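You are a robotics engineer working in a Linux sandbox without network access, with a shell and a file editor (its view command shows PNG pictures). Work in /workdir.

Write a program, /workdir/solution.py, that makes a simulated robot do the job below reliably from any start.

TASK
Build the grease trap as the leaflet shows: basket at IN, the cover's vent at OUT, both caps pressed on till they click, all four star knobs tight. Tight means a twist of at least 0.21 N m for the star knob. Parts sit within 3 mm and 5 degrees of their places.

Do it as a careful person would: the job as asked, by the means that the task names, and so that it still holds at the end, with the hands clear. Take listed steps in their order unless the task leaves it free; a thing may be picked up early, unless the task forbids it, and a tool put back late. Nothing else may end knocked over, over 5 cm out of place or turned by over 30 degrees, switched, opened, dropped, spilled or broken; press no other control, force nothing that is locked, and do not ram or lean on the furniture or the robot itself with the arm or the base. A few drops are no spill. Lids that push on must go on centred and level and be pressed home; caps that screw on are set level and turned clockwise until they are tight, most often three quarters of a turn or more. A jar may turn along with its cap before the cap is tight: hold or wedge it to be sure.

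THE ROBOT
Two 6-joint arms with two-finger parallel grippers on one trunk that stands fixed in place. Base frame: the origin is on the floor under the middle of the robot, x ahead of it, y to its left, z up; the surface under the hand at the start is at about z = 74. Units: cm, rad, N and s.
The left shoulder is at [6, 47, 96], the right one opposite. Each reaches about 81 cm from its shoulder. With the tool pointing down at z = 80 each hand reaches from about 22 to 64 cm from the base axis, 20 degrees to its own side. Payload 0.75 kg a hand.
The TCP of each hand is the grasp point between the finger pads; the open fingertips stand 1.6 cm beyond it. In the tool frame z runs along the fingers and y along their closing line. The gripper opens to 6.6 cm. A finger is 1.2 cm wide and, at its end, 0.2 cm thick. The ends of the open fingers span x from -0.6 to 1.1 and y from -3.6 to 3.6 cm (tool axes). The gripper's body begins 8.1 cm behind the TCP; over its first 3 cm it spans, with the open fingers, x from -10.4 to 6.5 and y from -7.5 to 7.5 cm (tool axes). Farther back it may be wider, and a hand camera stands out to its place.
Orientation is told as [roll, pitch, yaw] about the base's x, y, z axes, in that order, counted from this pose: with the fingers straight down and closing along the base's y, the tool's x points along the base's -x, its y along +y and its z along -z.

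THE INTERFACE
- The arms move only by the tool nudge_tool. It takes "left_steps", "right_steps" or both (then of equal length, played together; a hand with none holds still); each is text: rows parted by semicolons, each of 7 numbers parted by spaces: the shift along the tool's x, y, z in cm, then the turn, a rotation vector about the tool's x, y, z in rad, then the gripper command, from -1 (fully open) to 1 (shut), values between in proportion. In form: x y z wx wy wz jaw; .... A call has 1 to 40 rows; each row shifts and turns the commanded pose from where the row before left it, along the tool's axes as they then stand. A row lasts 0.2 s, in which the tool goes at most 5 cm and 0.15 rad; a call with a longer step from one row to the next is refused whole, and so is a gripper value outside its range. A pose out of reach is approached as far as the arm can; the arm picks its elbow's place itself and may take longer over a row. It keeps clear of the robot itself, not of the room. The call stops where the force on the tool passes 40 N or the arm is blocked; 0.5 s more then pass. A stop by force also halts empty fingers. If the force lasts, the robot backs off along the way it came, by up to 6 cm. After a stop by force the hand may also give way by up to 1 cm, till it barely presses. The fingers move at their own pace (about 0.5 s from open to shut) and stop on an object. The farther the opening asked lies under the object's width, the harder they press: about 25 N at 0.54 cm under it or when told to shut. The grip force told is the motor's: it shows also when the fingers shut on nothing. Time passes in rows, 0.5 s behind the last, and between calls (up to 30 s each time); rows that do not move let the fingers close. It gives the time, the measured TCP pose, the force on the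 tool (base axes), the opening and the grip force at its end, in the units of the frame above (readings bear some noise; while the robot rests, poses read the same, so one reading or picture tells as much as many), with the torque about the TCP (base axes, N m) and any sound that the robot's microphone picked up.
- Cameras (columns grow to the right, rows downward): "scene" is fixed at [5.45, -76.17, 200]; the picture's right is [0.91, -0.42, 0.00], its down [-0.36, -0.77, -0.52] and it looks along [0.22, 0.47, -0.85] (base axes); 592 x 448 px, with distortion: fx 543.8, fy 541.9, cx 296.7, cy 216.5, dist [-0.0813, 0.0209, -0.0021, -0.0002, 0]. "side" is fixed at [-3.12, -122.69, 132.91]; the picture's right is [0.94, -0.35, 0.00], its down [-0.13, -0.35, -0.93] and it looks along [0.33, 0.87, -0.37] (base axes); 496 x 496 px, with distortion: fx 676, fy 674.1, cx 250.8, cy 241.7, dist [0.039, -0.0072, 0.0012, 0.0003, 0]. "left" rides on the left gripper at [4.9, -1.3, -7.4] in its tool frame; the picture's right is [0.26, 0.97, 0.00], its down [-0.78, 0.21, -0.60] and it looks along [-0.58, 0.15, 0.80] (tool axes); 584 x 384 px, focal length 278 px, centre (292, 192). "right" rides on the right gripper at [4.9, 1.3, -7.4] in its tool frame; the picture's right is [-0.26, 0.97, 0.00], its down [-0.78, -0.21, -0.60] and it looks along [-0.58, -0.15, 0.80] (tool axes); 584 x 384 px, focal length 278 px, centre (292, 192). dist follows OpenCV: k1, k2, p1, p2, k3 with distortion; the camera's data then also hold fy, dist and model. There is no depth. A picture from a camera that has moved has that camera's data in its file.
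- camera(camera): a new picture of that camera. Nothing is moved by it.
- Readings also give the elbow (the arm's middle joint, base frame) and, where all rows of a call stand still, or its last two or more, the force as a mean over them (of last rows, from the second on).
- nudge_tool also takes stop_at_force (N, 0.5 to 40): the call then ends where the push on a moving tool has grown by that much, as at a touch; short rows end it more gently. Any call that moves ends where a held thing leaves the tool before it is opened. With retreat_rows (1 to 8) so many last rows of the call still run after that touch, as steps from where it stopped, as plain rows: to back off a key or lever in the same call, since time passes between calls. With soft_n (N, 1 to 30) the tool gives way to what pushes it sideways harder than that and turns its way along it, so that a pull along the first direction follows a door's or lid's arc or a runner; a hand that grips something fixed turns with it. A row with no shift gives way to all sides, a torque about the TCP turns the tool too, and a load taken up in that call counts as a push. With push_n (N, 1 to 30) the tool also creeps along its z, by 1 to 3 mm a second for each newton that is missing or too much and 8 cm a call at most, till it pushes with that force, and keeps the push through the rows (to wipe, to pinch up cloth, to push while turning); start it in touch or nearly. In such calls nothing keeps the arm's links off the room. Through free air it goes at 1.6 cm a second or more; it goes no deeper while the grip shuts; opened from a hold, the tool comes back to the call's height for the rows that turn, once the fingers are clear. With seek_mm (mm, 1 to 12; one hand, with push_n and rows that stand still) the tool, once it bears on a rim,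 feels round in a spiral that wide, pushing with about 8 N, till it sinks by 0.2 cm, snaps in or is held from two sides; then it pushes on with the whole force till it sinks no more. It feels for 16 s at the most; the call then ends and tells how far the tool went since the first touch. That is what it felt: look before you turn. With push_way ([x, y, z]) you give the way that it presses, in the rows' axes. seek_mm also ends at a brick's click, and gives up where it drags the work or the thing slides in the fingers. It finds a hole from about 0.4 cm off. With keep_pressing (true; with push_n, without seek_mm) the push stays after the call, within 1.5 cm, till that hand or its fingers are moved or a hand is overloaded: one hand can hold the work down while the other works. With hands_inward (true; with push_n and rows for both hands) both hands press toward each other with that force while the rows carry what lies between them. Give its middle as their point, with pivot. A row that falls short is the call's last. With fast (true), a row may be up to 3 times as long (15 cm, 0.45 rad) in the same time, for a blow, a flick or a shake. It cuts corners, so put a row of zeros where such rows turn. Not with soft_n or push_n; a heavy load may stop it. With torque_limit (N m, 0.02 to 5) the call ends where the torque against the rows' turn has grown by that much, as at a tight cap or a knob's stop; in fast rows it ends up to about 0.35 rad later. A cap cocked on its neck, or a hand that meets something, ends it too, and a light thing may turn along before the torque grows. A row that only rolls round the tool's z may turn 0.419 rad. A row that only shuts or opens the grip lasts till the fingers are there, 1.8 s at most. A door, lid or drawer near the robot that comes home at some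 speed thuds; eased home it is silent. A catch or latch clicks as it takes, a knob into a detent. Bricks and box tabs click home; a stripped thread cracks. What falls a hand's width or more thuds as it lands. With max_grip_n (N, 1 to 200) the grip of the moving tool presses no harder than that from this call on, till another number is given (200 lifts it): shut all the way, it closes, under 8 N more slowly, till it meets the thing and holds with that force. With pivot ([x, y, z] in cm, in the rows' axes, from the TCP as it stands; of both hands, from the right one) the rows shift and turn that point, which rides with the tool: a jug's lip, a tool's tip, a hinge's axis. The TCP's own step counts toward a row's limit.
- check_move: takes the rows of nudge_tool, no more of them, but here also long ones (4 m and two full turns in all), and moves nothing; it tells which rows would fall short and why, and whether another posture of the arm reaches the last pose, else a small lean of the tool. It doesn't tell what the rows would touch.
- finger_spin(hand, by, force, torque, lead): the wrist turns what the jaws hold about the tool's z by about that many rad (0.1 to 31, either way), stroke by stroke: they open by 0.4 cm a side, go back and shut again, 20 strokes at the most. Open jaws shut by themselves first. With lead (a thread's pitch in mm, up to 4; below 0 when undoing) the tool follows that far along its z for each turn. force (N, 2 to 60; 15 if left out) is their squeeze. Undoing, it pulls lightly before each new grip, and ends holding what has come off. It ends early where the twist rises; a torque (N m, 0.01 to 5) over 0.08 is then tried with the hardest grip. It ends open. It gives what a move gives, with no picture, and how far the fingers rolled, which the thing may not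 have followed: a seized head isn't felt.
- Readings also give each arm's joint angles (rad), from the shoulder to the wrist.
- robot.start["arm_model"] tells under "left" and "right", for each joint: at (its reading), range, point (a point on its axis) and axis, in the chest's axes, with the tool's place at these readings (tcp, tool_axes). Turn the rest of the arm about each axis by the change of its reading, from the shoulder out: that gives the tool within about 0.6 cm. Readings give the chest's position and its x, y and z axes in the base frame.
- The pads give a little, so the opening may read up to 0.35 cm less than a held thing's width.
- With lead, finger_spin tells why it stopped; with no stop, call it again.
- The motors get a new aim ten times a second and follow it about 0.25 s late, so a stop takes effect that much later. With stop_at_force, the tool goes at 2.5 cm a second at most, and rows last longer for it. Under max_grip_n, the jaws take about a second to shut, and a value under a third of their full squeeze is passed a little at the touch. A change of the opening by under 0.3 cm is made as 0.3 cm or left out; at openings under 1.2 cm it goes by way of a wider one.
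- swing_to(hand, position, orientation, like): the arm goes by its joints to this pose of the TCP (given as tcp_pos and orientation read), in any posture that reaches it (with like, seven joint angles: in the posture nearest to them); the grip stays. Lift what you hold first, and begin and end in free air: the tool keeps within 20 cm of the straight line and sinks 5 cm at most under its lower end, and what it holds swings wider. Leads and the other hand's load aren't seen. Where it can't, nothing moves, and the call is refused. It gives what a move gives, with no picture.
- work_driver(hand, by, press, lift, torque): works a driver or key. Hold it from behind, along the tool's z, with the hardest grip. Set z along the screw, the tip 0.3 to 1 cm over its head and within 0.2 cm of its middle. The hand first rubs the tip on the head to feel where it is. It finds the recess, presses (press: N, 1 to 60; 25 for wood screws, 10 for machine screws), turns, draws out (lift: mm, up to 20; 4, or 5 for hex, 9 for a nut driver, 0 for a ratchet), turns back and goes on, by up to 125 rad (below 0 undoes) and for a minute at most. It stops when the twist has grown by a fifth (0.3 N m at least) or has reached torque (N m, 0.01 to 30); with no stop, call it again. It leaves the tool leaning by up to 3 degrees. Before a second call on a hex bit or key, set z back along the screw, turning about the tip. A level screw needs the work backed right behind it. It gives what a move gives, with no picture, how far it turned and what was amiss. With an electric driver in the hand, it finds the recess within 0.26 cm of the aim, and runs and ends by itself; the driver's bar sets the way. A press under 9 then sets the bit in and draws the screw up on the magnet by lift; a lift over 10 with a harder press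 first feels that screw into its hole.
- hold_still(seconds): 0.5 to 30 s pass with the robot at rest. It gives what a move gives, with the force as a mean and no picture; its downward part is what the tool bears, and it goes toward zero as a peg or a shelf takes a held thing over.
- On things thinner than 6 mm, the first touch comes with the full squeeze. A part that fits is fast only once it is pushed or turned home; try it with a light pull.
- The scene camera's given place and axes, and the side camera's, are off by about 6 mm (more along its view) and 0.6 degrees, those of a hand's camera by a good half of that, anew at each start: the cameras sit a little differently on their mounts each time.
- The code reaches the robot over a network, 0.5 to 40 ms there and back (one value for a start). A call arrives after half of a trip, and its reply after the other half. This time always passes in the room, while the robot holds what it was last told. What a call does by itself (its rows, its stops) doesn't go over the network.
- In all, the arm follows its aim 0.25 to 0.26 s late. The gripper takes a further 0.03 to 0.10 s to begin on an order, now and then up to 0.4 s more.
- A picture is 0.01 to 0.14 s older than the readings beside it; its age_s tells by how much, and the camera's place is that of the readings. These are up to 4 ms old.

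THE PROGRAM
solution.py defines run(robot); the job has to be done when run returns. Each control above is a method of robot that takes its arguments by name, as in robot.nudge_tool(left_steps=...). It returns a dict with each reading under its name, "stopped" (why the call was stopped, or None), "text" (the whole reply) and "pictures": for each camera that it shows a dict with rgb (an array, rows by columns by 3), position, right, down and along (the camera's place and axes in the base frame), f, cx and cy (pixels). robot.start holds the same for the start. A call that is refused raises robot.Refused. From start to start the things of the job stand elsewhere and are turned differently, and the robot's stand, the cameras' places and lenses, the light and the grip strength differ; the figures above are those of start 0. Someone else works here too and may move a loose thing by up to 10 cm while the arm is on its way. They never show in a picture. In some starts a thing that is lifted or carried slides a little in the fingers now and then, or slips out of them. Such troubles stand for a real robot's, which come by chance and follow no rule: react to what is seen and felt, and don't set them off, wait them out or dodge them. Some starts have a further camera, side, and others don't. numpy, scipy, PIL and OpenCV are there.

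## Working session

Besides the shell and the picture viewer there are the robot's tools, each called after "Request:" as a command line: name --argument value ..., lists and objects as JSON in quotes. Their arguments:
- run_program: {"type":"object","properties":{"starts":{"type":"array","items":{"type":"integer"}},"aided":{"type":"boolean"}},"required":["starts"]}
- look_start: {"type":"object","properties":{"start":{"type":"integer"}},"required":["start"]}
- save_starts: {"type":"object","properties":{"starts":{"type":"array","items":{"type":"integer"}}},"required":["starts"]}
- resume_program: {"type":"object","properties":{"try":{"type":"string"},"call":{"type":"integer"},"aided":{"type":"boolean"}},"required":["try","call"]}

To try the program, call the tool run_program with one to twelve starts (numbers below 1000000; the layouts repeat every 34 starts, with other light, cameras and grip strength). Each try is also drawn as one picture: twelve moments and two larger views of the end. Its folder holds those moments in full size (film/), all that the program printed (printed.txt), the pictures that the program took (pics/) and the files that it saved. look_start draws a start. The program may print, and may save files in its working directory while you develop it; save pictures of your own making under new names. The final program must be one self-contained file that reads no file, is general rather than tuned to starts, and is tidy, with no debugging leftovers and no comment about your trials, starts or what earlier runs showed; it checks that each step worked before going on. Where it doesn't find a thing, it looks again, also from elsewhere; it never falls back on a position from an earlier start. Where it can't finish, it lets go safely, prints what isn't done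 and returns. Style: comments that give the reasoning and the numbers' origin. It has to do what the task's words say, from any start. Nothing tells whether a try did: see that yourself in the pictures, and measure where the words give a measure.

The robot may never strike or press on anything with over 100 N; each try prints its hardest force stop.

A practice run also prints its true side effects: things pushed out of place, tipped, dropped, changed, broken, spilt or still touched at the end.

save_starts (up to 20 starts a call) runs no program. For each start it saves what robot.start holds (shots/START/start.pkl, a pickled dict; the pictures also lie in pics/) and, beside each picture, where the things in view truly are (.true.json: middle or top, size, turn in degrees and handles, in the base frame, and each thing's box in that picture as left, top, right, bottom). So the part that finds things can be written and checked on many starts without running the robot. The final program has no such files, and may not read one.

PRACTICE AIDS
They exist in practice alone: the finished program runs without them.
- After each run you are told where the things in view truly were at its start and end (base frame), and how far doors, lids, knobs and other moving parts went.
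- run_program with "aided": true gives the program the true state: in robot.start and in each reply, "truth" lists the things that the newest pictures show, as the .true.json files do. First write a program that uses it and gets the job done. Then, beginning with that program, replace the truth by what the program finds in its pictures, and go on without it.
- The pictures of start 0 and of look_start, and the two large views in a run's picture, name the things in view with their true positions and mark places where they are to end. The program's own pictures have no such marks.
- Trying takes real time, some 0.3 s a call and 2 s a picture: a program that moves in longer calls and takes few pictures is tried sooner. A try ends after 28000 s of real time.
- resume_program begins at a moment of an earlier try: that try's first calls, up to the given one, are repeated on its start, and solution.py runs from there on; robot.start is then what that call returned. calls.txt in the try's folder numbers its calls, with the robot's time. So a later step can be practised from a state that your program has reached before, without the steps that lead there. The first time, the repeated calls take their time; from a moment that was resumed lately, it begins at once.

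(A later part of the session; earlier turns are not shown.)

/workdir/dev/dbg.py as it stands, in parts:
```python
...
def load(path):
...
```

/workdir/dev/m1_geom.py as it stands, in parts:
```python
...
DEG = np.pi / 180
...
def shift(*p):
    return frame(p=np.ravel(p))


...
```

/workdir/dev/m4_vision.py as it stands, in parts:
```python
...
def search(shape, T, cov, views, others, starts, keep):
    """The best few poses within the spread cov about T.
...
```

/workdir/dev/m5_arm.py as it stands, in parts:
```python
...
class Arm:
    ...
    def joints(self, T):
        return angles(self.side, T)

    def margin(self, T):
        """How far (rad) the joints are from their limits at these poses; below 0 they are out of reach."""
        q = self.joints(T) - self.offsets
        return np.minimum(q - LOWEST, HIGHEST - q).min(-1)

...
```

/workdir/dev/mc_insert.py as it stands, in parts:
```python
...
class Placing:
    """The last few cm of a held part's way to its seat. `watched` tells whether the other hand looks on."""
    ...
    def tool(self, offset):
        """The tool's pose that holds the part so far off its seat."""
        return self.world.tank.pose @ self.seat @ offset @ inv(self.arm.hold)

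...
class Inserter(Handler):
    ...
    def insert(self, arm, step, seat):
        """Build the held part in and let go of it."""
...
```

```bash
cd /workdir && cat dev/m8_world.py; cat dev/head.txt
```

```text
from m7_find import *
# ======================================================================================
# The world: where everything is, how to look at it, and how to get there without touching anything.
# ======================================================================================
PARKED = np.array([-0.9, -0.35, 2.0, 0, 1.3, 0])        # beside the table, out of the other arm's way
ABOUT_FACE = turn(np.pi * Z)
FARTHEST = 80.0                                         # the leaflet and the box of cloths stand beyond this x
OWN_STAND = (19.5, 84.8)                                # its front (x) and top (z), and 1.5 cm that the robot keeps off it


class Thing:
    def __init__(self, name, pose):
        self.name, self.kind, self.shape, self.pose = name, copy(KINDS[name]), SHAPES[name], pose
        self.seat = None                        # its pose in the tank's frame, while it lies in or on that
        self.misses = []                        # grasps that have failed on it
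        self.built_in = self.clicked = False

    @property
    def middle(self):
        return apply(self.pose, self.shape.middle)


class World:
    def __init__(self, robot):
        self.robot = robot
        self.arms = self.left, self.right = Arm(robot, "left"), Arm(robot, "right")
        self.calibration = Calibration(self.arms)
        self.things, self.pieces, self.tank, self.scene = [], [], None, None
        self.table = self.stations = self.station_costs = None
        self.floor = TABLE + 18                 # till all has been seen, stay well above the tank's height

    def other(self, arm):
        return self.right if arm is self.left else self.left

    def named(self, *names):
        return [thing for thing in self.things if thing.name in names]

    def others(self, *without):
        """Shapes and poses of the things, but for these."""
        for arm in self.arms:
            if arm.held:
                arm.held.pose = arm.tool @ arm.hold
        return [(thing.shape, thing.pose) for thing in self.things if thing not in without]

    def set_tank(self, pose):
        self.tank.pose = pose
        for thing in self.things:
            if thing.seat is not None:
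                thing.pose = pose @ thing.seat

    def set_pose(self, thing, pose):
        if thing is self.tank:                  # its ends look alike, but nobody has turned it right round
            return self.set_tank(pose if pose[:3, 0] @ thing.pose[:3, 0] > 0 else pose @ ABOUT_FACE)
        if thing.kind.turns == 12 and tilt_of(pose) > 0.1:          # a round thing: let its x lie level
            pose = pose @ turn(Z * np.arctan2(-pose[2, 0], pose[2, 1]))
        seat = inv(self.tank.pose) @ pose
        x, y, z = np.abs(apply(seat, thing.shape.middle))
        thing.pose, thing.seat = pose, seat if x < 13.8 and y < (9.9 if z > RIM else 8) else None

    def absorb(self, part):
        """A finished part counts as a piece of the tank; its bright edges help to see where that stands."""
        self.things.remove(part)
        self.pieces.append(part)
        if part.name == "cover":                # only the pipes' plates stay in sight
            self.things[0] = self.tank = Thing("closed tank", self.tank.pose)
            self.pieces = [piece for piece in self.pieces if piece.name in FITTINGS]
        bare, self.tank.kind.filled = SHAPES[self.tank.name], True
        self.tank.shape = self.tank.kind.shape = joined(
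            [(bare, np.eye(4)), *((piece.shape, piece.seat) for piece in self.pieces)], bare.pitch)

    # ---- keeping clear ----

    def gaps(self, balls, things):
        """How far each ball stays from the table, the robot's stand and these things, told up to 3 cm."""
        points, radii = balls[..., :3].reshape(-1, 3), balls[..., 3].ravel()
        gaps = np.minimum(np.minimum(points[:, 2] - self.floor, (points[:, ::2] - OWN_STAND).max(1)) - radii, 3.0)
        for shape, T in things:
            local = apply(inv(T), points)
            near = np.flatnonzero((np.abs(local - shape.middle) - shape.half).max(1) - radii < gaps)
            gaps[near] = np.minimum(gaps[near], -shape.depth(local[near]) - radii[near])
        return gaps.reshape(balls.shape[:-1])

    def room(self, arm, path):
        """The least gap at each posture. The other arm is given 2 cm more than the things."""
        balls, partner = arm.balls(path), self.other(arm)
        gaps = self.gaps(balls, self.others(arm.held)).min(1)
        return np.minimum(gaps, between(balls, partner.balls([partner.q])[0]) - 2)

    def route(self, arm, goal):
        """A free way by the joints to this posture, rising as little as it has to at either end; or None."""
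        def raised(q, height):
            T = shift(height * Z) @ chain(arm.side, q)[0]
            inward = unit((arm.shoulder - T[:3, 3]) * [1, 1, 0])
            poses = np.array([shift(cm * inward) @ T for cm in range(25)])
            return arm.joints(poses[np.argmax(arm.margin(poses) > 0)]) if height else q

        start, best = arm.q, (-1.0, None)
        for up, down in sorted(product((0, 4, 8, 13, 19), repeat=2), key=sum):
            corners = [start, raised(start, up), raised(goal, down), goal]
            path = np.vstack([start, *(np.linspace(a, b, int(np.abs((b - a) * [55, 55, 45, 20, 20, 8]).max() / 1.5) + 2)[1:]
                                       for a, b in zip(corners, corners[1:]))])
            balls = arm.balls(path)
            way = np.r_[0, np.cumsum(np.linalg.norm(np.diff(balls[..., :3], axis=0), axis=2).max(1))]
            gaps = self.room(arm, path)
            # The arm cuts corners by about 1 cm, so ask for 2.2; the ends may be tighter, and open up from there.
            needs = np.minimum(2.2, np.minimum(min(gaps[0], 0.7 * gaps[0]) + 0.08 * way,
                                               min(gaps[-1], 0.7 * gaps[-1]) + 0.08 * (way[-1] - way)))
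            out = balls[..., 0].max(1)
            spare = min((gaps - needs).min(), max(FARTHEST, out[0] + 1, out[-1] + 1) - out.max())
            if spare > -0.05:
                return path[1:]
            if spare > best[0] and gaps[1:-1].min() > min(0.2, gaps[0], gaps[-1]):
                best = spare, path[1:]
        return best[1]

    def go(self, arm, goal):
        """Take the arm to a posture or a pose of its tool."""
        goal = arm.joints(goal) if goal.ndim == 2 else goal
        path = self.route(arm, goal)
        if path is None and np.abs(self.other(arm).q - PARKED).max() > 0.2 and not self.other(arm).held:
            self.go(self.other(arm), PARKED)
            path = self.route(arm, goal)
        if path is None:
            raise Setback(f"no free way for the {arm.name} arm")
        if not arm.follow(path, pace=3.0 if arm.held else 4.0):
            raise Setback(f"the {arm.name} arm was stopped: {arm.reply['stopped']}")
        if norm((arm.tool - chain(arm.side, goal)[0])[:3, 3]) > 2.5:
            raise Setback(f"the {arm.name} arm has not got where it was sent")

    # ---- looking ----

    def picture(self, arm):
        view, partner = arm.picture(), self.other(arm)
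        balls = partner.balls([partner.q])[0]
        view.blank_balls(balls[balls[:, 3] > 0] + [0, 0, 0, 0.15])
        return view

    def look(self, arm, spot, distance, cost, target=None, keep_off=None):
        """Go to the free viewpoint with the least cost(ways of looking, postures), and take a picture."""
        poses = arm.viewpoints(spot, distance)
        eyes, postures = (poses @ arm.mount)[:, :3, 3], arm.joints(poses)
        costs = cost(unit(spot - eyes), postures) + 0.25 * (np.abs(postures - arm.q) * [1, 1, 1, 1, 1, 0.4]).max(1)
        costs += np.maximum(np.abs(postures[:, 3]) - 1.2, 0)            # a forearm that is rolled far sticks out
        for shape, T in self.others(target, self.other(arm).held):
            costs += 2 * (shape.entry(apply(inv(T), spot), apply(inv(T), eyes)) < 1)
        arm.jaw = OPEN
        for k in np.argsort(costs)[:150]:
            if (self.room(arm, postures[[k]])[0] > 2.0 and arm.balls(postures[[k]])[..., 0].max() < FARTHEST - 4
                    and (keep_off is None or between(arm.balls(postures[[k]]), keep_off)[0] > 4.5)):
                self.go(arm, postures[k])
                return self.picture(arm)
        raise Setback(f"the {arm.name} hand has no place to look from")

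    def look_down(self, arm, spot, distance, target=None, unlike=None):
        """Look from above, or from 30 degrees aside of an earlier view, which tells the distance."""
        def cost(ways, _):
            lean = np.arccos(-ways[:, 2])
            if unlike is None:
                return lean
            return 0.6 * lean + 2 * np.maximum(0.55 - np.arccos(np.clip(ways @ unit(spot - unlike.pose[:3, 3]), -1, 1)), 0)
        return self.look(arm, spot, distance, cost, target)

    def sweep(self, arms, around, distance=40):
        """Pictures of the table by these arms, beginning with the parts of it that lie nearest to a point."""
        spots = [(arm, np.array([x, -arm.side * y, TABLE + 1])) for arm in arms
                 for x in (38, 60) for y in (3, 26, 50)]
        for arm, spot in sorted(spots, key=lambda entry: norm(entry[1] - around)):
            try:
                self.make_way(arm, spot)
                yield self.look_down(arm, spot, distance)
            except Setback as setback:
                print(f"a look is left out: {setback}")

    def make_way(self, arm, spot):
        """Park the other arm if it is about this spot."""
        partner = self.other(arm)
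        if not partner.held and norm((partner.tool[:3, 3] - spot)[:2]) < 42:
            self.go(partner, PARKED)

    # ---- the first look round ----

    def calibrate(self):
        """Find the tank, and let both arms look at it out of six postures that differ as much as they can."""
        for arm in self.arms:
            arm.follow(np.linspace(arm.q, PARKED, 12)[1:], pace=4.5)
        shape, middle = SHAPES["tank"], np.array([48, 0, TABLE + 7])
        self.scene = View(self.robot.camera(camera="scene")["pictures"]["scene"])
        for view in concat([self.scene], self.sweep(self.arms, middle)):
            found = find(KINDS["tank"], [view], [])
            if found and found.share > 0.4:
                break
        else:
            raise Setback("the tank is nowhere to be seen")
        mark = None
        for arm in self.arms:
            used, seen = [], 0

            def cost(ways, postures):
                apart = [np.linalg.norm((postures - q) * [2, 2, 2, 1, 1.5, 0.7], axis=1) for q in used]
                return np.arccos(-ways[:, 2]) - (np.min(apart, 0) if used else 0) + (np.abs(postures[:, 5]) > 2.2)

            self.go(self.other(arm), PARKED)
            while seen < 6:
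                if len(used) > 14:
                    raise Setback(f"the {arm.name} camera does not make out the tank")
                if mark is None:
                    mark = self.calibration.add_mark(shape, level(found.pose, STAND), spread(2.5, 0.15, 0.1, 4))
                    votes = 0
                view = self.look(arm, apply(mark.pose, 7 * Z), 37, cost)
                used.append(arm.q)
                found = self.calibration.look_for(mark, view)
                if found and found.share > 0.33:
                    # Only the ribs and the cradle tell IN from OUT, so all pictures vote on that.
                    same, other = (fit(shape, found.pose @ way, spread(0.3, 0.3, 0.5, 0.5), [view])
                                   for way in (np.eye(4), ABOUT_FACE))
                    votes += same.score - other.score
                    if other.score > same.score:
                        same = other
                        same.pose = other.pose @ ABOUT_FACE
                    self.calibration.add(mark, view, same)
                    seen += 1
                elif found := find(KINDS["tank"], [view], []):      # it has been moved
                    mark = None
            arm.calibrated = True
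        self.tank = Thing("tank", mark.pose if votes > 0 else mark.pose @ ABOUT_FACE)
        self.things = [self.tank]

    def survey(self, arm, names, distance=40):
        """Look over this arm's side of the table till one thing has been found for each name."""
        views, names = [], list(names)
        for view in self.sweep([arm], np.array([45, -40 * arm.side, TABLE]), distance):
            views.append(view)
            if len(views) < 4:
                continue
            for name in list(names):
                pose = self.pick_out(arm, KINDS[name], views)
                if pose is not None:
                    self.add(name, pose)
                    names.remove(name)
            if not names:
                break
        return names

    def pick_out(self, arm, kind, views):
        """The pose of a further thing of this kind on which the views agree, or None."""
        others, large = self.others(), kind.shape.radius > 15

        def agreed(pose):
            # From afar the views are a few mm at odds, which costs edges; the colour tells true from false.
            found = fit(kind.shape, pose, spread(1.3, 0.4, 1, 2) if large else spread(0.5, 0.5, 6, 5), views, others)
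            if found and found.share > 0.26:
                seen, overlaps = np.array([Outlines(view, kind, others).match(found.pose) for view in views]).T
                overlap = seen @ overlaps / (seen.sum() + 0.01)
                found.backers, found.merit = (np.minimum(seen, overlaps) > 0.35).sum(), found.share * overlap ** 2
                return found if found.merit > 0.07 else None

        singles = [find(kind, [view], others) for view in views + [self.scene] * int(large)]
        for found in sorted(filter(None, (agreed(single.pose) for single in singles if single)), key=lambda f: -f.merit):
            if found.backers < 2:                                   # a small thing fits many a dark edge
                views.append(self.look_down(arm, apply(found.pose, kind.shape.middle), 36))
                found = agreed(found.pose)
            if found and found.backers > 1:
                return found.pose

    def look_round(self):
        """Find the whole kit. Each half comes on a board of its own; what is not there is sought on both sides
        again, from nearer and from farther."""
        self.calibrate()
        missing = self.survey(self.right, ["full rack", "basket", "outlet tee"])
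        missing = self.survey(self.left, ["cover", "board", "rodding cap", "vent cap", *["star knob"] * 4, *missing])
        for distance, arm in product((34, 46, 38), self.arms):
            missing = missing and self.survey(arm, missing, distance)
        if set(missing) - {"board"}:
            raise Setback(f"not found: {', '.join(missing)}")
        self.floor = TABLE
        self.outline_table()

    def outline_table(self):
        """The table is sure to be under all that lies on it; the boards keep 4 cm from its edge."""
        points = [apply(thing.pose, thing.shape.solids[0].corners * 1.2) for thing in self.named("rack", "board")]
        self.table = ConvexHull(np.vstack([*points, *(thing.middle for thing in self.things)])[:, :2]).equations

    def add(self, name, pose):
        if name != "full rack":
            self.things.append(Thing(name, level(pose) if name == "board" else pose))
            return
        rack = level(pose)
        new = [Thing("inlet pipe", rack @ RACK_STAND), *(Thing(n, rack @ rack_slot(k)) for k, n in enumerate(PLATES))]
        self.things += [Thing("rack", rack), *new]


def between(balls, fixed):
    """For each set of balls, its least gap to the fixed ones. The fingers' many small balls are thinned out."""
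    balls, fixed = (b[..., (b.reshape(-1, *b.shape[-2:])[0, :, 3] > 1) | (np.arange(b.shape[-2]) % 5 == 0), :]
                    for b in (balls, fixed))
    apart = np.linalg.norm(balls[..., None, :3] - fixed[:, :3], axis=-1) - balls[..., None, 3] - fixed[:, 3]
    return apart.min((-1, -2))


def level(T, z=TABLE):
    """The nearest pose that stands on the table."""
    return flat(T[0, 3], T[1, 3], z, yaw_of(T))
"""Build the grease trap as its leaflet shows.

The arms first calibrate themselves on the tank and find the kit by laying measured shapes on their cameras'
pictures. For each step of the leaflet the tank is drawn to where the arms reach it, one hand brings the part
while the other one's camera watches, and the result is checked by sight, sound or twist before going on.
"""
```

```bash
cd /workdir && grep -n -i -E "tee|settle|inside" runs/043_start164/out.txt | head -120 | cut -c1-220
```

```text
3:42  found outlet tee (40.39 -52.66 75.63 y-42.6 t61.1) E[ 0.42 -0.05 -0.1 ] Y-41 T60
139:282 === WORK 6 outlet tee
141:286  rec outlet tee True (40.43 -52.78 75.61 y-41.3 t60.9) E[ 0.44 -0.18 -0.11] Y-41 T60
143:286  take right outlet tee 183
159:310   NOT INSIDE
160:outlet tee: the right arm does not reach that far
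164:318 === WORK 6 outlet tee
169:outlet tee: as it is held, the outlet tee does not reach its place
177:334 === WORK 6 outlet tee
179:338  rec outlet tee True (40.37 -52.71 75.60 y-41.3 t60.8) E[ 0.38 -0.11 -0.13] Y-41 T60
181:338  take right outlet tee 183
197:363   NOT INSIDE
198:outlet tee: the right arm does not reach that far
202:371 === WORK 6 outlet tee
207:outlet tee: as it is held, the outlet tee does not reach its place
215:387 === WORK 6 outlet tee
217:391  rec outlet tee True (40.35 -52.79 75.54 y-41.1 t60.9) E[ 0.37 -0.09 -0.18] Y-41 T60
219:391  take right outlet tee 183
232:413   NOT INSIDE
244:427   NOT INSIDE
253:440   NOT INSIDE
254:outlet tee: the right arm does not reach that far
258:448 === WORK 6 outlet tee
263:outlet tee: as it is held, the outlet tee does not reach its place
271:464 === WORK 6 outlet tee
273:468  rec outlet tee True (41.21 -54.26 75.40 y24.6 t58.0) E[ 0.31 -0.18 -0.17] Y24 T58
275:468  take right outlet tee 183
```

```bash
cd /workdir && sed -n 139,162p runs/043_start164/out.txt | cut -c1-260; echo ...; sed -n 215,300p runs/043_start164/out.txt | cut -c1-260; cat dev/drv.py | head -150
```

```text
282 === WORK 6 outlet tee
282 CK step6 544s cpu62
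286  rec outlet tee True (40.43 -52.78 75.61 y-41.3 t60.9) E[ 0.44 -0.18 -0.11] Y-41 T60
286  station (35.0,-3.4,91) -> None
286  take right outlet tee 183
291   took 3.07 lean 38 E[ 0.3  -0.04 -0.18] Y-41 T60
292  insert right lean 23
292 CK insert6 562s cpu64
293   held 0.84 n182 hold [-1.79 -0.03  4.79] -23 3.07
297   held 0.80 n184 hold [-1.79 -0.04  4.79] -23 3.07
298   sight (-0.26 0.17 11.51 y0.4 t2.8) -> (-0.08 -0.01 11.52 y0.2 t3.0) E[ 0.58 -0.04 -0.04] Y92 T3 | tank (34.85 -3.49 74.16 y91.7 t0.2) E[ 0.47 -0.11  0.06] Y92 T0 [ 7.6 12.5  1.7]
300   held 0.78 n185 hold [-1.78 -0.03  4.78] -23 3.07
301   sight (-0.32 -0.19 7.57 y-0.2 t0.3) -> (-0.22 -0.23 7.55 y-0.2 t0.3) E[ 0.47 -0.09  0.02] Y92 T0 | tank (34.82 -3.49 74.17 y91.7 t0.2) E[ 0.45 -0.09  0.07] Y92 T0 [1.2 1.8 1.7]
305   before (-0.13 0.03 6.99 y0.1 t0.2)
307   prepush [-3.2 -4.   4.2]
308    STOP nudge_tool stopped in row 10 (right hand): it sank and bears again, or is held from two sides; the commanded pose is now the measured one
308   push 6 {'seek_mm': 6} False the right tool went since the first touch: [0.19, -0.05, -0.81] | stopped in row 10 (right hand): it sank and bears again, or is h
308   enter True height 4.86 (-0.03 -0.50 4.87 y0.1 t0.6) [-1.  -1.8  0.8]
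309   held 0.81 n177 hold [-2.64 -0.06  4.08] -7 3.07
310   sight (-0.03 -0.50 4.87 y0.1 t0.6) -> (0.18 -0.39 5.84 y0.2 t15.7) E[ 0.52 -0.03 -0.02] Y92 T16 | tank (34.91 -3.06 74.18 y91.2 t0.3) E[ 0.45 -0.06  0.08] Y91 T0 [-1.  -1.8  0.8]
310   NOT INSIDE
outlet tee: the right arm does not reach that far
311  RECOVER False
312   held 0.79 n176 hold [-2.64 -0.07  4.08] -7 3.07
...
387 === WORK 6 outlet tee
387 CK step6 722s cpu75
391  rec outlet tee True (40.35 -52.79 75.54 y-41.1 t60.9) E[ 0.37 -0.09 -0.18] Y-41 T60
391  station (35.0,-2.7,91) -> None
391  take right outlet tee 183
396   took 3.07 lean 38 E[ 0.32 -0.07 -0.19] Y-41 T60
397  insert right lean 22
397 CK insert6 738s cpu77
398   held 0.82 n179 hold [-1.74  0.03  4.65] -22 3.07
402   held 0.79 n182 hold [-1.74  0.02  4.65] -22 3.07
403   sight (-0.51 0.50 11.70 y0.7 t2.7) -> (-0.35 0.25 11.73 y0.5 t2.9) E[ 0.53 -0.02  0.03] Y92 T3 | tank (34.99 -2.81 74.13 y90.9 t0.2) E[ 0.41 -0.12  0.03] Y91 T0 [-5.5 -7.5 -0.6]
405   held 0.76 n180 hold [-1.73  0.03  4.65] -22 3.07
406   sight (-0.09 -0.54 7.62 y-0.5 t0.6) -> (0.01 -0.59 7.60 y-0.5 t0.5) E[ 0.55 -0.04 -0.04] Y91 T0 | tank (35.01 -2.75 74.16 y90.9 t0.2) E[ 0.44 -0.06  0.06] Y91 T0 [1.2 2.2 2.6]
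409   before (0.04 -0.03 7.07 y0.3 t0.2)
411   enter True height 4.99 (0.45 0.51 5.00 y0.7 t0.3) [0.4 2.2 2.4]
412   held 0.83 n183 hold [-1.8   0.07  4.6 ] -21 3.07
413   sight (0.45 0.51 5.00 y0.7 t0.3) -> (0.79 0.41 5.06 y1.0 t1.5) E[ 0.5  -0.05  0.02] Y92 T1 | tank (34.96 -2.93 74.17 y91.0 t0.2) E[ 0.39 -0.13  0.07] Y91 T0 [0.4 2.2 2.4]
413   NOT INSIDE
416   held 0.79 n182 hold [-1.79  0.06  4.6 ] -21 3.07
417   sight (-0.03 -0.14 7.06 y0.2 t0.2) -> (0.14 -0.26 7.05 y-0.0 t0.1) E[ 0.51 -0.03  0.02] Y92 T0 | tank (34.97 -2.98 74.15 y91.2 t0.2) E[ 0.49 -0.09  0.05] Y92 T0 [ 5.1  8.1 -1.1]
421   before (0.06 -0.09 7.17 y-0.1 t0.1)
422   prepush [3.2 3.4 5.7]
423    STOP nudge_tool stopped in row 10 (right hand): it sank and bears again, or is held from two sides; the commanded pose is now the measured one
423   push 6 {'seek_mm': 6} False the right tool went since the first touch: [0.18, -0.1, -0.56] | stopped in row 10 (right hand): it sank and bears again, or is he
424   prepush [-1.5 -3.9  5. ]
425   push 6 {'seek_mm': 6} False the right tool went since the first touch: [-0.49, 0.79, -0.12]
425   enter True height 5.27 (0.77 0.16 5.27 y-3.5 t0.3) [ -4.8 -11.5   8.5]
426   held 0.57 n181 hold [-2.58  0.08  3.87] -8 3.07
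427   sight (0.77 0.16 5.27 y-3.5 t0.3) -> (1.93 -0.20 6.21 y-4.3 t13.5) E[0.84 0.01 0.01] Y96 T13 | tank (34.93 -3.57 74.17 y92.1 t0.1) E[ 0.43 -0.08  0.07] Y93 T0 [ -4.8 -11.5   8.5]
427   NOT INSIDE
430   held 0.53 n182 hold [-2.55  0.08  3.86] -8 3.07
431   sight (0.26 0.57 6.75 y0.6 t0.4) -> (0.32 0.48 6.75 y0.5 t0.2) E[ 0.8  -0.08 -0.08] Y101 T0 | tank (34.93 -3.59 74.16 y92.4 t0.2) E[ 0.45 -0.1   0.06] Y93 T0 [ -7.3 -14.   -2.9]
435   before (-0.01 0.02 7.40 y0.1 t0.2)
436   prepush [ 7.7 13.3  2.9]
437   push 6 {'seek_mm': 6} False the right tool went since the first touch: [0.11, 0.0, -0.86]
438   enter True height 4.76 (-0.15 -0.06 4.76 y0.4 t0.2) [ 0.7 -0.8  4.9]
439   held 0.57 n172 hold [-2.89  0.08  3.35] -0 3.03
440   sight (-0.15 -0.06 4.76 y0.4 t0.2) -> (0.53 -0.71 5.28 y0.4 t7.7) E[ 0.88 -0.08  0.1 ] Y103 T7 | tank (34.39 -3.96 74.18 y92.7 t0.3) E[ 0.42 -0.06  0.08] Y93 T0 [ 0.7 -0.8  4.9]
440   NOT INSIDE
outlet tee: the right arm does not reach that far
441  RECOVER False
442   held 0.60 n172 hold [-2.82  0.02  3.47] -2 3.03
448  rec tank True (34.15 -4.59 74.33 y93.0 t0.3) E[0.48 0.03 0.23] Y93 T0
448 === WORK 6 outlet tee
448 CK step6 848s cpu90
448  insert right lean 2
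448 CK insert6 848s cpu90
449   held 0.52 n174 hold [-2.84  0.02  3.48] -2 3.03
outlet tee: as it is held, the outlet tee does not reach its place
449  RECOVER True
450   held 0.52 n174 hold [-2.84  0.03  3.47] -2 3.03
452  set_down (40.31 -52.78 75.53 y-41.4 t60.5)
454   held 0.50 n174 hold [-2.84  0.03  3.48] -2 3.03
456   release (-48.67 -3.74 1.07 y-133.7 t60.7) [-8.7  3.6  6.5] 3.03
456   ease [-8.7  3.6  6.5] (41.61 -53.93 79.72 y138.4 t121.4)
464  rec tank True (34.06 -4.71 74.33 y93.1 t0.2) E[ 0.37 -0.09  0.23] Y93 T0
464 === WORK 6 outlet tee
464 CK step6 880s cpu97
468  rec outlet tee True (41.21 -54.26 75.40 y24.6 t58.0) E[ 0.31 -0.18 -0.17] Y24 T58
468  station (34.1,-4.7,93) -> None
468  take right outlet tee 183
473   took 3.07 lean 40 E[ 0.31 -0.13 -0.28] Y24 T58
474  insert right lean 22
474 CK insert6 899s cpu100
475   held 0.77 n177 hold [-1.65 -0.07  4.73] -23 3.07
479   held 0.81 n176 hold [-1.63 -0.09  4.72] -23 3.07
480   sight (-0.22 0.34 12.49 y0.8 t2.1) -> (-0.11 0.10 12.53 y0.5 t2.5) E[ 0.5  -0.07  0.05] Y94 T3 | tank (34.06 -4.66 74.15 y93.1 t0.2) E[ 0.38 -0.07  0.05] Y93 T0 [4.8 8.1 1.4]
482   held 0.78 n176 hold [-1.64 -0.1   4.73] -23 3.07
483   sight (-0.42 -0.48 6.75 y-0.8 t0.1) -> (-0.33 -0.50 6.72 y-1.0 t0.1) E[ 0.5  -0.03  0.01] Y92 T0 | tank (34.10 -4.65 74.20 y93.2 t0.2) E[ 0.43 -0.04  0.1 ] Y93 T0 [ 0.8 -0.2  2. ]
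487   before (-0.11 -0.15 7.03 y-0.2 t0.2)
489   prepush [-3.8 -4.2  5.8]
490   push 6 {'seek_mm': 6} False the right tool went since the first touch: [-0.12, -0.6, -0.05]
490   enter True height 0.03 (-0.45 0.04 0.07 y1.2 t2.2) [ 3.5 12.4  8.1]
491   held 0.84 n105 hold [-1.5  -0.1   4.72] -25 3.07
492   sight (-0.45 0.04 0.07 y1.2 t2.2) -> (-0.07 0.09 0.01 y0.6 t0.2) E[ 0.46 -0.1  -0.01] Y94 T0 | tank (34.28 -5.03 74.18 y93.3 t0.2) E[ 0.5  -0.13  0.08] Y94 T0 [ 3.5 12.4  8.1]
493   release (12.89 -0.34 6.27 y0.5 t1.2) [-6.6 -9.8  0.9] 3.07
493   ease [-6.6 -9.8  0.9] (34.05 4.53 84.09 y-84.0 t154.9)
498   confirm True 0.72 n557 (12.83 -0.05 6.22 y1.1 t0.2) E[ 0.42 -0.04 -0.03] Y94 T0 | tank (34.74 -4.77 74.19 y92.2 t0.3) E[ 0.57 -0.06  0.09] Y92 T0
498 === WORK 7 rodding cap
498 CK step7 950s cpu102
503  rec rodding cap True (28.29 19.08 75.78 y-89.9 t91.4) E[ 0.54 -0.02 -0.05] Y91 T93
503  station (34.7,-4.8,92) -> (34.5,-3.5,-90)
508  rec tank True (34.63 -4.72 74.27 y91.9 t0.1) E[ 0.44 -0.02  0.17] Y92 T0
509  take right tank 43
515   took 0.3 lean 15 E[ 0.4  -0.12  0.06] Y92 T0
521   release (1.55 0.45 -0.04 y178.4 t0.6) [3.4 0.7 0.6] 0.41
"""Development driver: tracing and checkpoints."""
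from me_main import *
import dbg
from dbg import *
cv2.setNumThreads(1)
def short(r): return ' | '.join(l for l in r['text'].split('\n') if not l.startswith(('right_','left_','chest','left joints','right joints','clock')))
def setup(overlays=True):
    B=Builder
    import m8_world,mb_handle,mc_insert,md_knob,me_main
    record([m8_world,mb_handle,mc_insert,md_knob,me_main])
    trace(B)
    f=lambda p:None if p is None else '(%.1f,%.1f,%.0f)'%(p[0],p[1],p[2]/DEG)
    wrap_method(B,'work',before=lambda w,s:(log('=== WORK',w.done,s.name),save(w,f'step{w.done}')))
    S=Screwing
    wrap_method(S,'finish',before=lambda j:(log('=== SCREW',j.arm.name,'range',round((j.first-j.last)/DEG)),save(j.world,f'screw{j.world.done}')),after=lambda r,j:log(' screwed',fmt(j.knob.seat),tru(j.knob)))
    wrap_method(S,'wrench',before=lambda j:log('  wrench'),after=lambda r,j:log('  wrenched %.2f'%r))
    wrap_method(S,'twist',after=lambda r,j:log('   twist %.2f'%r,j.arm.opening,'q6 %.2f'%j.arm.q[5]))
    wrap_method(S,'see',after=lambda r,j:log('   knob',fmt(j.knob.seat),[(t['centre'],t['yaw']) for t in P[0].truth if t['name']=='star knob' and norm(j.knob.middle-t['centre'])<2],'tank',fmt(j.world.tank.pose)))
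    wrap_method(Arm,'press_till_click',before=lambda a:log('  preclick',a.force,fmt(a.tool)),after=lambda r,a:log('  click',a.clicked,a.force,fmt(a.tool)))
    wrap_method(Arm,'ease',before=lambda a:log('  ease',a.force,fmt(a.tool)))
    wrap_method(B,'insert',before=lambda w,a,s,seat:(log(' insert',a.name,'lean',round(np.arccos(min(1,-(w.tank.pose@seat@inv(a.hold))[2,2]))/DEG)),save(w,f'insert{w.done}')))
    wrap_method(B,'station_for',after=lambda r,w,t,s,_:log(' station',f(place_of(w.tank.pose)),'->',f(r)))
    wrap_method(B,'press',before=lambda w,c:log(' PRESS'))
    wrap_method(B,'set_down',before=lambda w,a,p:log(' set_down',fmt(p)))
    wrap_method(B,'recover',before=lambda w,put_back:log(' RECOVER',put_back))
    wrap_method(B,'watch',after=lambda r,w,*a:r or log(' NO WATCH'))
    J=Placing; rel=lambda j:fmt(inv(j.world.tank.pose@j.step.seat)@j.arm.tool@j.arm.hold)
    wrap_method(J,'enter',before=lambda j,wy:log('  before',rel(j)),after=lambda r,j,wy:log('  enter',r,'height %.2f'%j.height,rel(j),j.arm.force))
    wrap_method(J,'is_inside',after=lambda r,j:r or log('  NOT INSIDE'))
    wrap_method(J,'find_stud',after=lambda r,j:log('  stud',j.seat[:2,3],P[0].fit and (round(P[0].fit.share,2),P[0].fit.count)))
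    wrap_method(J,'catches',after=lambda r,j,d:log('  catches',r,fmt(j.offset),j.arm.force,'drift',d))
    js=J.sight
    def sight(j):
        b=fmt(j.offset); js(j); j.world.others(); log('  sight',b,'->',fmt(j.offset),tru(j.arm.held),'| tank',fmt(j.world.tank.pose),tru(j.world.tank),j.arm.force)
    J.sight=sight
    wrap_method(B,'release',before=lambda w,a:a.held and log('  release',fmt(inv(w.tank.pose)@a.tool@a.hold),a.force,a.opening))
    wrap_method(B,'add',after=lambda r,w,n,p:log(' found',n,fmt(p),tru(w.things[-1])))
    wrap_method(Arm,'push',before=lambda a,force,**k:log('  prepush',a.force),after=lambda r,a,force,**k:log('  push',force,k,a.clicked,short(a.reply)[:130]))
    c=B.confirm
    def confirm(w,t,s,views):
        try: return c(w,t,s,views)
        finally:
            r=P[0].fit; log('  confirm',t.built_in,r and f'{r.share:.2f} n{r.count} '+fmt(inv(w.tank.pose)@r.pose),tru(t),'| tank',fmt(w.tank.pose),tru(w.tank))
    B.confirm=confirm
def main(robot,run=None,call=0,until=99,overlays=True,hook=None,post=None,skip=0):
    robot=start(robot,call); setup(overlays); del STEPS[:skip]; until-=skip
    try:
        if run:
            w=load(glob.glob(f'/workdir/runs/{run}*/ck_{call}.pkl')[0])
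        else:
            w=Builder(robot); w.look_round(); log('offsets',w.left.offsets/DEG,w.right.offsets/DEG); w.rate_stations()
        if hook: hook(w)
        del STEPS[until:]
        w.build()
        post and post(w)
        if until+skip>=14: w.withdraw(); log('DONE',P[0].clock)
        else: save(w,'end')
    except Exception: log(traceback.format_exc())
def knobtest(w):
    knob=w.pieces.pop(); w.things.append(knob); w.set_tank(w.tank.pose)
    w.tank.shape=w.tank.kind.shape=joined([(SHAPES['closed tank'],np.eye(4)),*((p.shape,p.seat) for p in w.pieces)],0.5)
    for dx,z in ((0,2.35),(0.38,1.95),(0.2,1.95),(0.55,1.95),(0,1.95),(0.38,2.35),(0.38,1.95)):
        j=Screwing(w,knob); arm=j.arm; G=frame(DOWN,z*Z)@shift(-dx*X)
        arm.jaw=WIDE; w.go(arm,j.tool(j.flats(),SPINNING)@shift(-3*Z)); j.see()
        T=j.tool(j.flats(),G); arm.move(T@shift(-3*Z),T,pace=1.2)
        a=j.close(G); wd=arm.opening; out=[]; y0=yaw_of(w.tank.pose)
        for k in range(9):
            arm.follow(j.arc(a-0.06*k,a-0.06*k-0.06,G),pace=1.0,bound=True); t=-np.dot(arm.reply[arm.name+'_torque'],arm.read[:3,2]); out.append('%.2f/%.2f'%(t,arm.opening))
            if arm.opening<wd-0.15 or t>0.62: break
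        j.go_back(a); arm.move(arm.tool@shift(-3*Z))
        log('LAB',dx,z,wd,' '.join(out),'tank turned %.1f'%(wrap(yaw_of(w.tank.pose)-y0)/DEG))
def by_start(**kw):
    """Arguments of main by the start's number: s16=dict(...), other=dict(...)"""
    return kw.get('s'+os.getcwd().split('start')[-1],kw.get('other',{}))
def unscrewtest(w):
    c=Placing.catches; n=Builder.nearest_seat; st={'k':0,'miss':False}
    def catches(j,d):
        r=c(j,d)
        if r and st['k']<2: st['k']+=1; st['miss']=True; raise Setback('TEST')
        return r
    def ns(w,t,s):
        seat,m=n(w,t,s)
        if st['miss']: st['miss']=False; return seat,1.0
        return seat,m
    Placing.catches=catches; Builder.nearest_seat=ns
    wrap_method(Builder,'lift',after=lambda r,w,a:log('  lifted',a.force,fmt(a.tool),w.picture(a) and [(t['name'][-5:],t['centre']) for t in P[0].truth if 'tank' in t['name'] or 'cover' in t['name']]))
    wrap_method(Builder,'turn_back',before=lambda w,a:log('  turn_back',fmt(a.tool)),after=lambda r,w,a:log('  turned',fmt(a.tool),a.force))
```

```bash
cd /workdir && cat dev/dbg.py | head -90; ls runs/043_start164 | head -30
```

```text
"""Development helpers: call counting, checkpoints, logs."""
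import sys,os,pickle,time,traceback,glob
import m3_parts,m7_find,m4_vision
from m1_geom import *
np.set_printoptions(precision=2,suppress=True,linewidth=200)
T0=time.process_time()
class Proxy:
    def __init__(s,robot,n=0): s.__dict__.update(r=robot,n=n,truth={},clock=0,last=None,shots=0); open('first_call','w').write(str(n))
    def __getattr__(s,k):
        v=getattr(s.r,k)
        if k in('Refused','start'): return v
        def f(**kw):
            s.n+=1; r=v(**kw); s.clock=r.get('clock',s.clock); s.last=r
            if r.get('stopped'): log('   STOP',k,r['stopped'])
            for l in r.get('text','').splitlines():
                if l.startswith('heard'): log('   SOUND',l,r.get('heard'))
            th=r.get('truth'); s.shots+=k=='camera'
            if th and k=='camera':
                s.truth=th['things'] if isinstance(th,dict) else th
            return r
        return f
P=[None]
def log(*a): print(f'{P[0].n if P[0] else 0}',*a,flush=True)
def ids():
    d={id(v):('k',k) for k,v in m7_find.KINDS.items()}; d.update({id(v):('s',k) for k,v in m3_parts.SHAPES.items()}); return d
def save(obj,tag):
    D=ids()
    class Pk(pickle.Pickler):
        def persistent_id(s,o): return ('r',0) if o is P[0] else D.get(id(o))
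    Pk(open(f'ck_{P[0].n}.pkl','wb')).dump(obj); log('CK',tag,f'{P[0].clock:.0f}s cpu{time.process_time()-T0:.0f}')
def load(path):
    class Up(pickle.Unpickler):
        def persistent_load(s,p): return P[0] if p[0]=='r' else (m7_find.KINDS if p[0]=='k' else m3_parts.SHAPES)[p[1]]
    w=Up(open(path,'rb')).load()
    from copy import copy
    for t in w.things: t.__dict__.setdefault('misses',[]); t.__dict__.setdefault('clicked',False); t.__dict__.setdefault('built_in',t.seat is not None)
    for a in w.arms: a.__dict__.setdefault('clicked',False)
    if not hasattr(w,'pieces'):
        w.pieces=[]; w.tank.kind=copy(w.tank.kind)
        for t in list(w.things):
            if t.seat is not None: t.seat[2,3]=0.2 if t.seat[2,3]<1 else 6.2; w.absorb(t)
    if w.scene: w.scene.k=0
    return w
def fmt(T): return f'({T[0,3]:.2f} {T[1,3]:.2f} {T[2,3]:.2f} y{yaw_of(T)/DEG:.1f} t{tilt_of(T)/DEG:.1f})'
def stp(v): return '('+' '.join(f'{x:.2f}' for x in v[:3])+' | '+' '.join(f'{x/DEG:.1f}' for x in v[3:])+')'
NM={'tank':'grease trap tank','closed tank':'grease trap cover','basket':'strainer basket','cover':'grease trap cover','board':'lid board','rack':'trap parts board'}
def tru(thing):
    c=[t for t in P[0].truth if t['name']==NM.get(thing.name,thing.name)]
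    if not c: return 'truth?'
    m=apply(thing.pose,[0,0,14.83] if thing.name=='closed tank' else m3_parts.SHAPES[thing.name].middle)
    t=min(c,key=lambda t:norm(m-t['centre']))
    return f"E{np.round(m-t['centre'],2)} Y{t['yaw']:.0f} T{t['tilt']}"
VIEWS=[]
def keep(view,things,tag):
    """Save an overlay picture."""
    from show import overlay
    os.makedirs('ov',exist_ok=True)
    cv2.imwrite(f'ov/{P[0].n:04d}_{len(VIEWS):03d}_{tag}.jpg',overlay(view,things,2,tag=f'{P[0].n} {tag}'),[1,88]); VIEWS.append(0)
def wrap_method(cls,name,before=None,after=None):
    f=getattr(cls,name)
    def g(self,*a,**k):
        if before: before(self,*a,**k)
        r=f(self,*a,**k)
        if after: after(r,self,*a,**k)
        return r
    setattr(cls,name,g)
def start(robot,n=0):
    sys.stdout=open('out.txt','w',buffering=1); P[0]=Proxy(robot,n); return P[0]
FITS=[]
def record(mods):
    """Keep every fit's inputs, for replay offline."""
    import m4_vision
    V=m4_vision.View; init=V.__init__; names={id(v):k for k,v in m3_parts.SHAPES.items()}
    def vi(s,*a,**k): init(s,*a,**k); s.k=P[0].shots
    V.__init__=vi
    out=open('fits.pkl','wb')
    def fit(shape,T,cov,views,others=(),**k):
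        r=m4_vision.fit(shape,T,cov,views,others,**k)
        for s in [shape]+[s for s,_ in others]:
            if id(s) not in names: names[id(s)]='tank%d'%len(names); FITS.append(s); pickle.dump(dict(new=names[id(s)],shape=s),out)
        if 1:
            pickle.dump(dict(n=P[0].n,by=sys._getframe(1).f_code.co_name,name=names[id(shape)],T=T,cov=cov,k=k,views=[(v.k,v.pose,cv2.imencode('.png',v.free.astype(np.uint8))[1]) for v in views],others=[(names.get(id(s)),p) for s,p in others],res=r and (r.pose,r.share,r.count),truth=P[0].truth),out); out.flush()
        P[0].__dict__['fit']=r
        return r
    for m in mods: m.fit=fit
def trace(cls):
    """Log the main methods."""
    wrap_method(cls,'recognise',after=lambda r,w,t,views,hint:log(' rec',t.name,r,fmt(t.pose),tru(t)))
    wrap_method(cls,'take',before=lambda w,a,t,g:log(' take',a.name,t.name,g),after=lambda r,w,a,t,g:log('  took',a.opening,'lean',round(np.arccos(min(1,-a.tool[2,2]))/DEG),tru(t)))
    wrap_method(cls,'fit_held',after=lambda r,w,a,view:log('  held',r and f'{r.share:.2f} n{r.count}','hold',a.hold[:3,3],'%.0f'%(np.arctan2(a.hold[0,2],-a.hold[2,2])/DEG),a.opening))
calls.txt
ck_107.pkl
ck_120.pkl
ck_143.pkl
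ck_155.pkl
ck_178.pkl
ck_191.pkl
ck_214.pkl
ck_228.pkl
ck_251.pkl
ck_262.pkl
ck_282.pkl
ck_292.pkl
ck_318.pkl
ck_334.pkl
ck_345.pkl
ck_371.pkl
ck_387.pkl
ck_397.pkl
ck_448.pkl
ck_464.pkl
ck_474.pkl
ck_498.pkl
ck_52.pkl
ck_572.pkl
ck_594.pkl
ck_86.pkl
film
film.png
first_call
```

```bash
cd /workdir && export OMP_NUM_THREADS=1 && cat > tmp/t80.py <<'E'
import sys; sys.path.insert(0,'dev')
from me_main import *
import dbg
from dbg import *
w=load('runs/043_start164/ck_397.pkl')
a=w.right; step=STEPS[6]
job=Placing(w,a,step,step.seats[0])
print(a.offsets/DEG)
for h in (13.8,13,10,7.1,5.8,4.8,3,0):
    T=job.tool(shift(h*Z)); q=a.joints(T)
    print(h,(q-a.offsets).round(3),a.margin(T).round(2),T[:3,3])
E
python tmp/t80.py; sed -n 403,426p runs/043_start164/calls.txt | cut -c1-400
```

```text
[ 1.24  0.51 -0.38 -3.76 -0.94  0.97]
13.8 [ 0.99  0.74  0.74  0.28  1.35 -0.61] 0.14 [34.9   6.93 97.96]
13 [ 0.99  0.74  0.77  0.28  1.32 -0.61] 0.17 [34.89  6.93 97.16]
10 [ 0.99  0.74  0.87  0.28  1.22 -0.64] 0.28 [34.89  6.91 94.16]
7.1 [ 0.99  0.75  0.95  0.29  1.14 -0.66] 0.35 [34.88  6.9  91.26]
5.8 [ 0.99  0.76  0.98  0.3   1.1  -0.67] 0.38 [34.88  6.9  89.96]
4.8 [ 0.99  0.77  1.    0.3   1.08 -0.67] 0.37 [34.88  6.89 88.96]
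3 [ 0.99  0.78  1.02  0.31  1.03 -0.69] 0.36 [34.88  6.89 87.16]
0 [ 0.99  0.82  1.06  0.32  0.96 -0.71] 0.32 [34.87  6.88 84.16]
403 750.6 s camera
404 753.3 s nudge_tool
405 753.3 s camera
406 753.4 s camera
407 755.0 s nudge_tool
408 755.9 s nudge_tool
409 756.9 s nudge_tool
410 758.6 s nudge_tool
411 760.1 s nudge_tool
412 760.1 s camera
413 760.2 s camera
414 762.4 s nudge_tool
415 763.9 s nudge_tool
416 763.9 s camera
417 764.0 s camera
418 765.0 s nudge_tool
419 766.0 s nudge_tool
420 766.9 s nudge_tool
421 767.8 s nudge_tool
422 769.5 s nudge_tool
423 772.2 s nudge_tool
424 774.1 s nudge_tool
425 790.8 s nudge_tool
426 790.8 s camera
```

```bash
cd /workdir && cat > tmp/t81.py <<'E'
import glob,re
for f in sorted(glob.glob('runs/03[5-9]*/out.txt')+glob.glob('runs/04*/out.txt')):
    cur=None;out={}
    for l in open(f):
        m=re.search(r'=== WORK (\d+) (.*)',l)
        if m: cur=m.group(2)
        if cur in('inlet pipe','outlet tee'):
            o=out.setdefault(cur,[])
            if ' take ' in l and 'tank' not in l: o.append('T'+l.split()[2][0]+l.split()[-1])
            if 'before' in l: o.append('b'+','.join(l.split('(')[1].split()[:2]))
            if 'push 6' in l: o.append('P')
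            if ' enter ' in l: o.append('e'+','.join(l.split('(')[1].split()[:3]))
            if 'NOT INSIDE' in l: o.append('NI')
    print(f[5:-8],'|',' | '.join(' '.join(v) for v in out.values())[:230])
E
python tmp/t81.py; grep -n -A14 "def fitting\|def tee\|def inlet" dev/m3_parts.py | head -60
```

```text
035_start104 | Tr21 b-0.04,-0.00 P e0.09,0.25,3.23 | Tr179 b-0.06,-0.11 e-0.03,-0.21,4.98
035_start105 | Tr21 b-0.02,-0.20 P e0.04,0.91,5.68 b0.02,-0.08 e-0.04,-0.04,4.61 NI b-0.08,0.10 P P e0.33,0.09,5.92 b-0.07,-0.00 P P e0.26,-0.71,3.56 | Tr179 b-0.01,-0.00 e-0.05,0.05,4.86
035_start106 | Tr21 b-0.02,-0.01 e0.02,0.12,4.83 | Tr403 b0.02,0.04 e0.10,-0.04,4.88
035_start107 | Tr21 b0.05,-0.06 e-0.06,0.07,4.78 | Tr395 Tr179 b-0.04,-0.11 P e-0.08,-0.25,5.05 NI b0.03,0.04 e0.37,0.05,4.89 NI b-0.17,0.05 P e-0.07,-0.11,4.93 NI Tr179 b0.04,0.11 e0.01,0.00,4.91
035_start108 | 
035_start109 | Tr21 b-0.04,0.08 P e0.03,0.03,3.12 | Tr302
035_start110 | Tr102 b0.05,0.07 P e-0.47,0.93,5.42 b-0.09,-0.01 e-0.03,-0.05,4.97 | Tr307 b0.01,-0.07 e0.09,0.02,4.95
035_start111 | Tr21 b0.05,0.03 e-0.01,0.05,4.68 | Tr638 Tr78 b0.09,-0.06 P e-0.41,0.02,0.12
036_start2 | 
037_start112 | Tr21 b0.00,0.03 e-0.02,-0.07,4.87 | Tr178 b0.02,0.26 P e-0.07,1.43,4.99 NI b0.14,-0.02 e0.13,-0.10,4.97
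037_start113 | 
037_start114 | Tr106 b0.03,0.02 P e0.20,-0.18,4.53 NI Tr6 b-0.13,0.13 P e0.24,-0.23,4.21 | Tr89 b0.02,0.08 P e-0.02,-0.19,3.95
037_start115 | Tr25 b-0.19,0.19 P e-0.06,0.25,-0.12 | Tr183 b-0.06,-0.42 e0.00,-0.18,4.70
037_start116 | Tr21 b-0.06,-0.12 e-0.11,-0.00,4.86 | Tr178 b-0.18,-0.17 e0.03,-0.11,5.03
037_start117 | 
037_start118 | 
037_start119 | Tr21 b0.03,0.03 e-0.03,0.06,4.98 | Tr82 b-0.01,0.00 e-0.04,-0.01,4.97
038_start120 | 
038_start121 | 
038_start122 | 
038_start123 | 
038_start124 | 
038_start125 | 
038_start126 | 
038_start127 | 
038_start128 | 
038_start129 | 
038_start130 | 
038_start131 | 
039_start120 | Tr21 b0.13,0.06 e0.00,-0.01,4.70 | Tr506 Tr183 b0.06,-0.08 e0.08,-0.05,4.71
039_start121 | 
039_start122 | Tr74 b-0.14,-0.02 e0.09,0.11,5.01 | Tr302 b0.15,0.04 e-0.10,-0.03,5.10
039_start123 | Tr74 b-0.02,0.00 P e-0.20,0.02,4.16 | Tr62 Tr364 b0.18,-0.07 e0.08,-0.04,5.09
039_start124 | Tr21 b-0.01,0.06 e-0.06,0.04,5.15 | Tr178 b-0.04,0.04 e-0.27,-0.12,4.67
039_start125 | Tr70 b0.25,-0.17 P e0.15,0.21,5.12 NI b0.01,0.03 e0.01,-0.01,4.92 | Tr382 Tr383 Tr369 b0.03,0.06 e0.10,0.06,4.93
039_start126 | Tr21 b-0.02,0.01 e0.04,-0.06,4.71 | Tr376 Tr183 b0.16,-0.08 P e-0.56,0.27,3.22
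039_start127 | Tr21 b0.00,0.11 P e0.00,0.83,5.34 NI b-0.06,-0.04 e-0.03,-0.01,4.74 | Tr85 b0.04,0.02 e0.13,-0.11,5.01
041_start164 | Tr21 b0.03,0.05 e0.04,-0.06,4.96 | Tr183 b-0.05,0.09 e-0.08,-0.02,4.64
041_start167 | Tr21 b0.06,0.01 e-0.02,0.07,4.76 | Tr397 Tr397 Tr178 b-0.12,-0.00 e0.08,0.04,5.09
043_start164 | Tr21 b-0.04,-0.07 e-0.05,-0.03,4.72 | Tr183 b-0.13,0.03 P e-0.03,-0.50,4.87 NI Tr183 b-0.04,-0.03 P e-0.07,-0.43,4.88 NI Tr183 b0.04,-0.03 e0.45,0.51,5.00 NI b0.06,-0.09 P P e0.77,0.16,5.27 NI b-0.01,0.02 P e-0.15,-0.06,4.76 NI Tr
043_start166 | 
59:def fitting_shape(*inner):
60-    """A plate with a groove for the tank's wall and a stub outside (+x), and what it has inside."""
61-    cheeks = [prism([(0, s * 0.55), (6.4, s * 0.55), (6.4, s * 0.21), (0.5, s * 0.21), (0, s * 0.47)], 1, -2.6, 2.6)
62-              for s in BOTH]
63-    return Shape([box(-0.21, 0.21, -1.8, 1.8, 0.6, 6.4), *cheeks, pipe((0, 2.6), 0, 0.55, 2.6, 1.6, 1.38), *inner],
64-                 0.25)
65-
66-
67-def cover_shape():
68-    solids = [box(-13, 13, -9.9, 9.9, 0, LID), box(-4.45, 4.45, -0.68, 0.68, 3.0, 4.05),
69-              *(box(s * 3.05, s * 4.15, -0.6, 0.6, LID, 3.0) for s in BOTH),
70-              pipe((VENT, 0), 2, LID, 0.85, 1.5), pipe((VENT, 0), 2, 0.85, 1.85, 1.02, 0.72)]
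71-    label = [(-6.05, -6.53, LID), (6.05, -6.53, LID), (6.05, -3.5, LID), (-6.05, -3.5, LID)]
72-    return Shape(solids, 0.5, list(zip(label, np.roll(label, 1, 0))),
73-                 [(np.array([*stud, LID]), 2, 0.35) for stud in STUDS])
```

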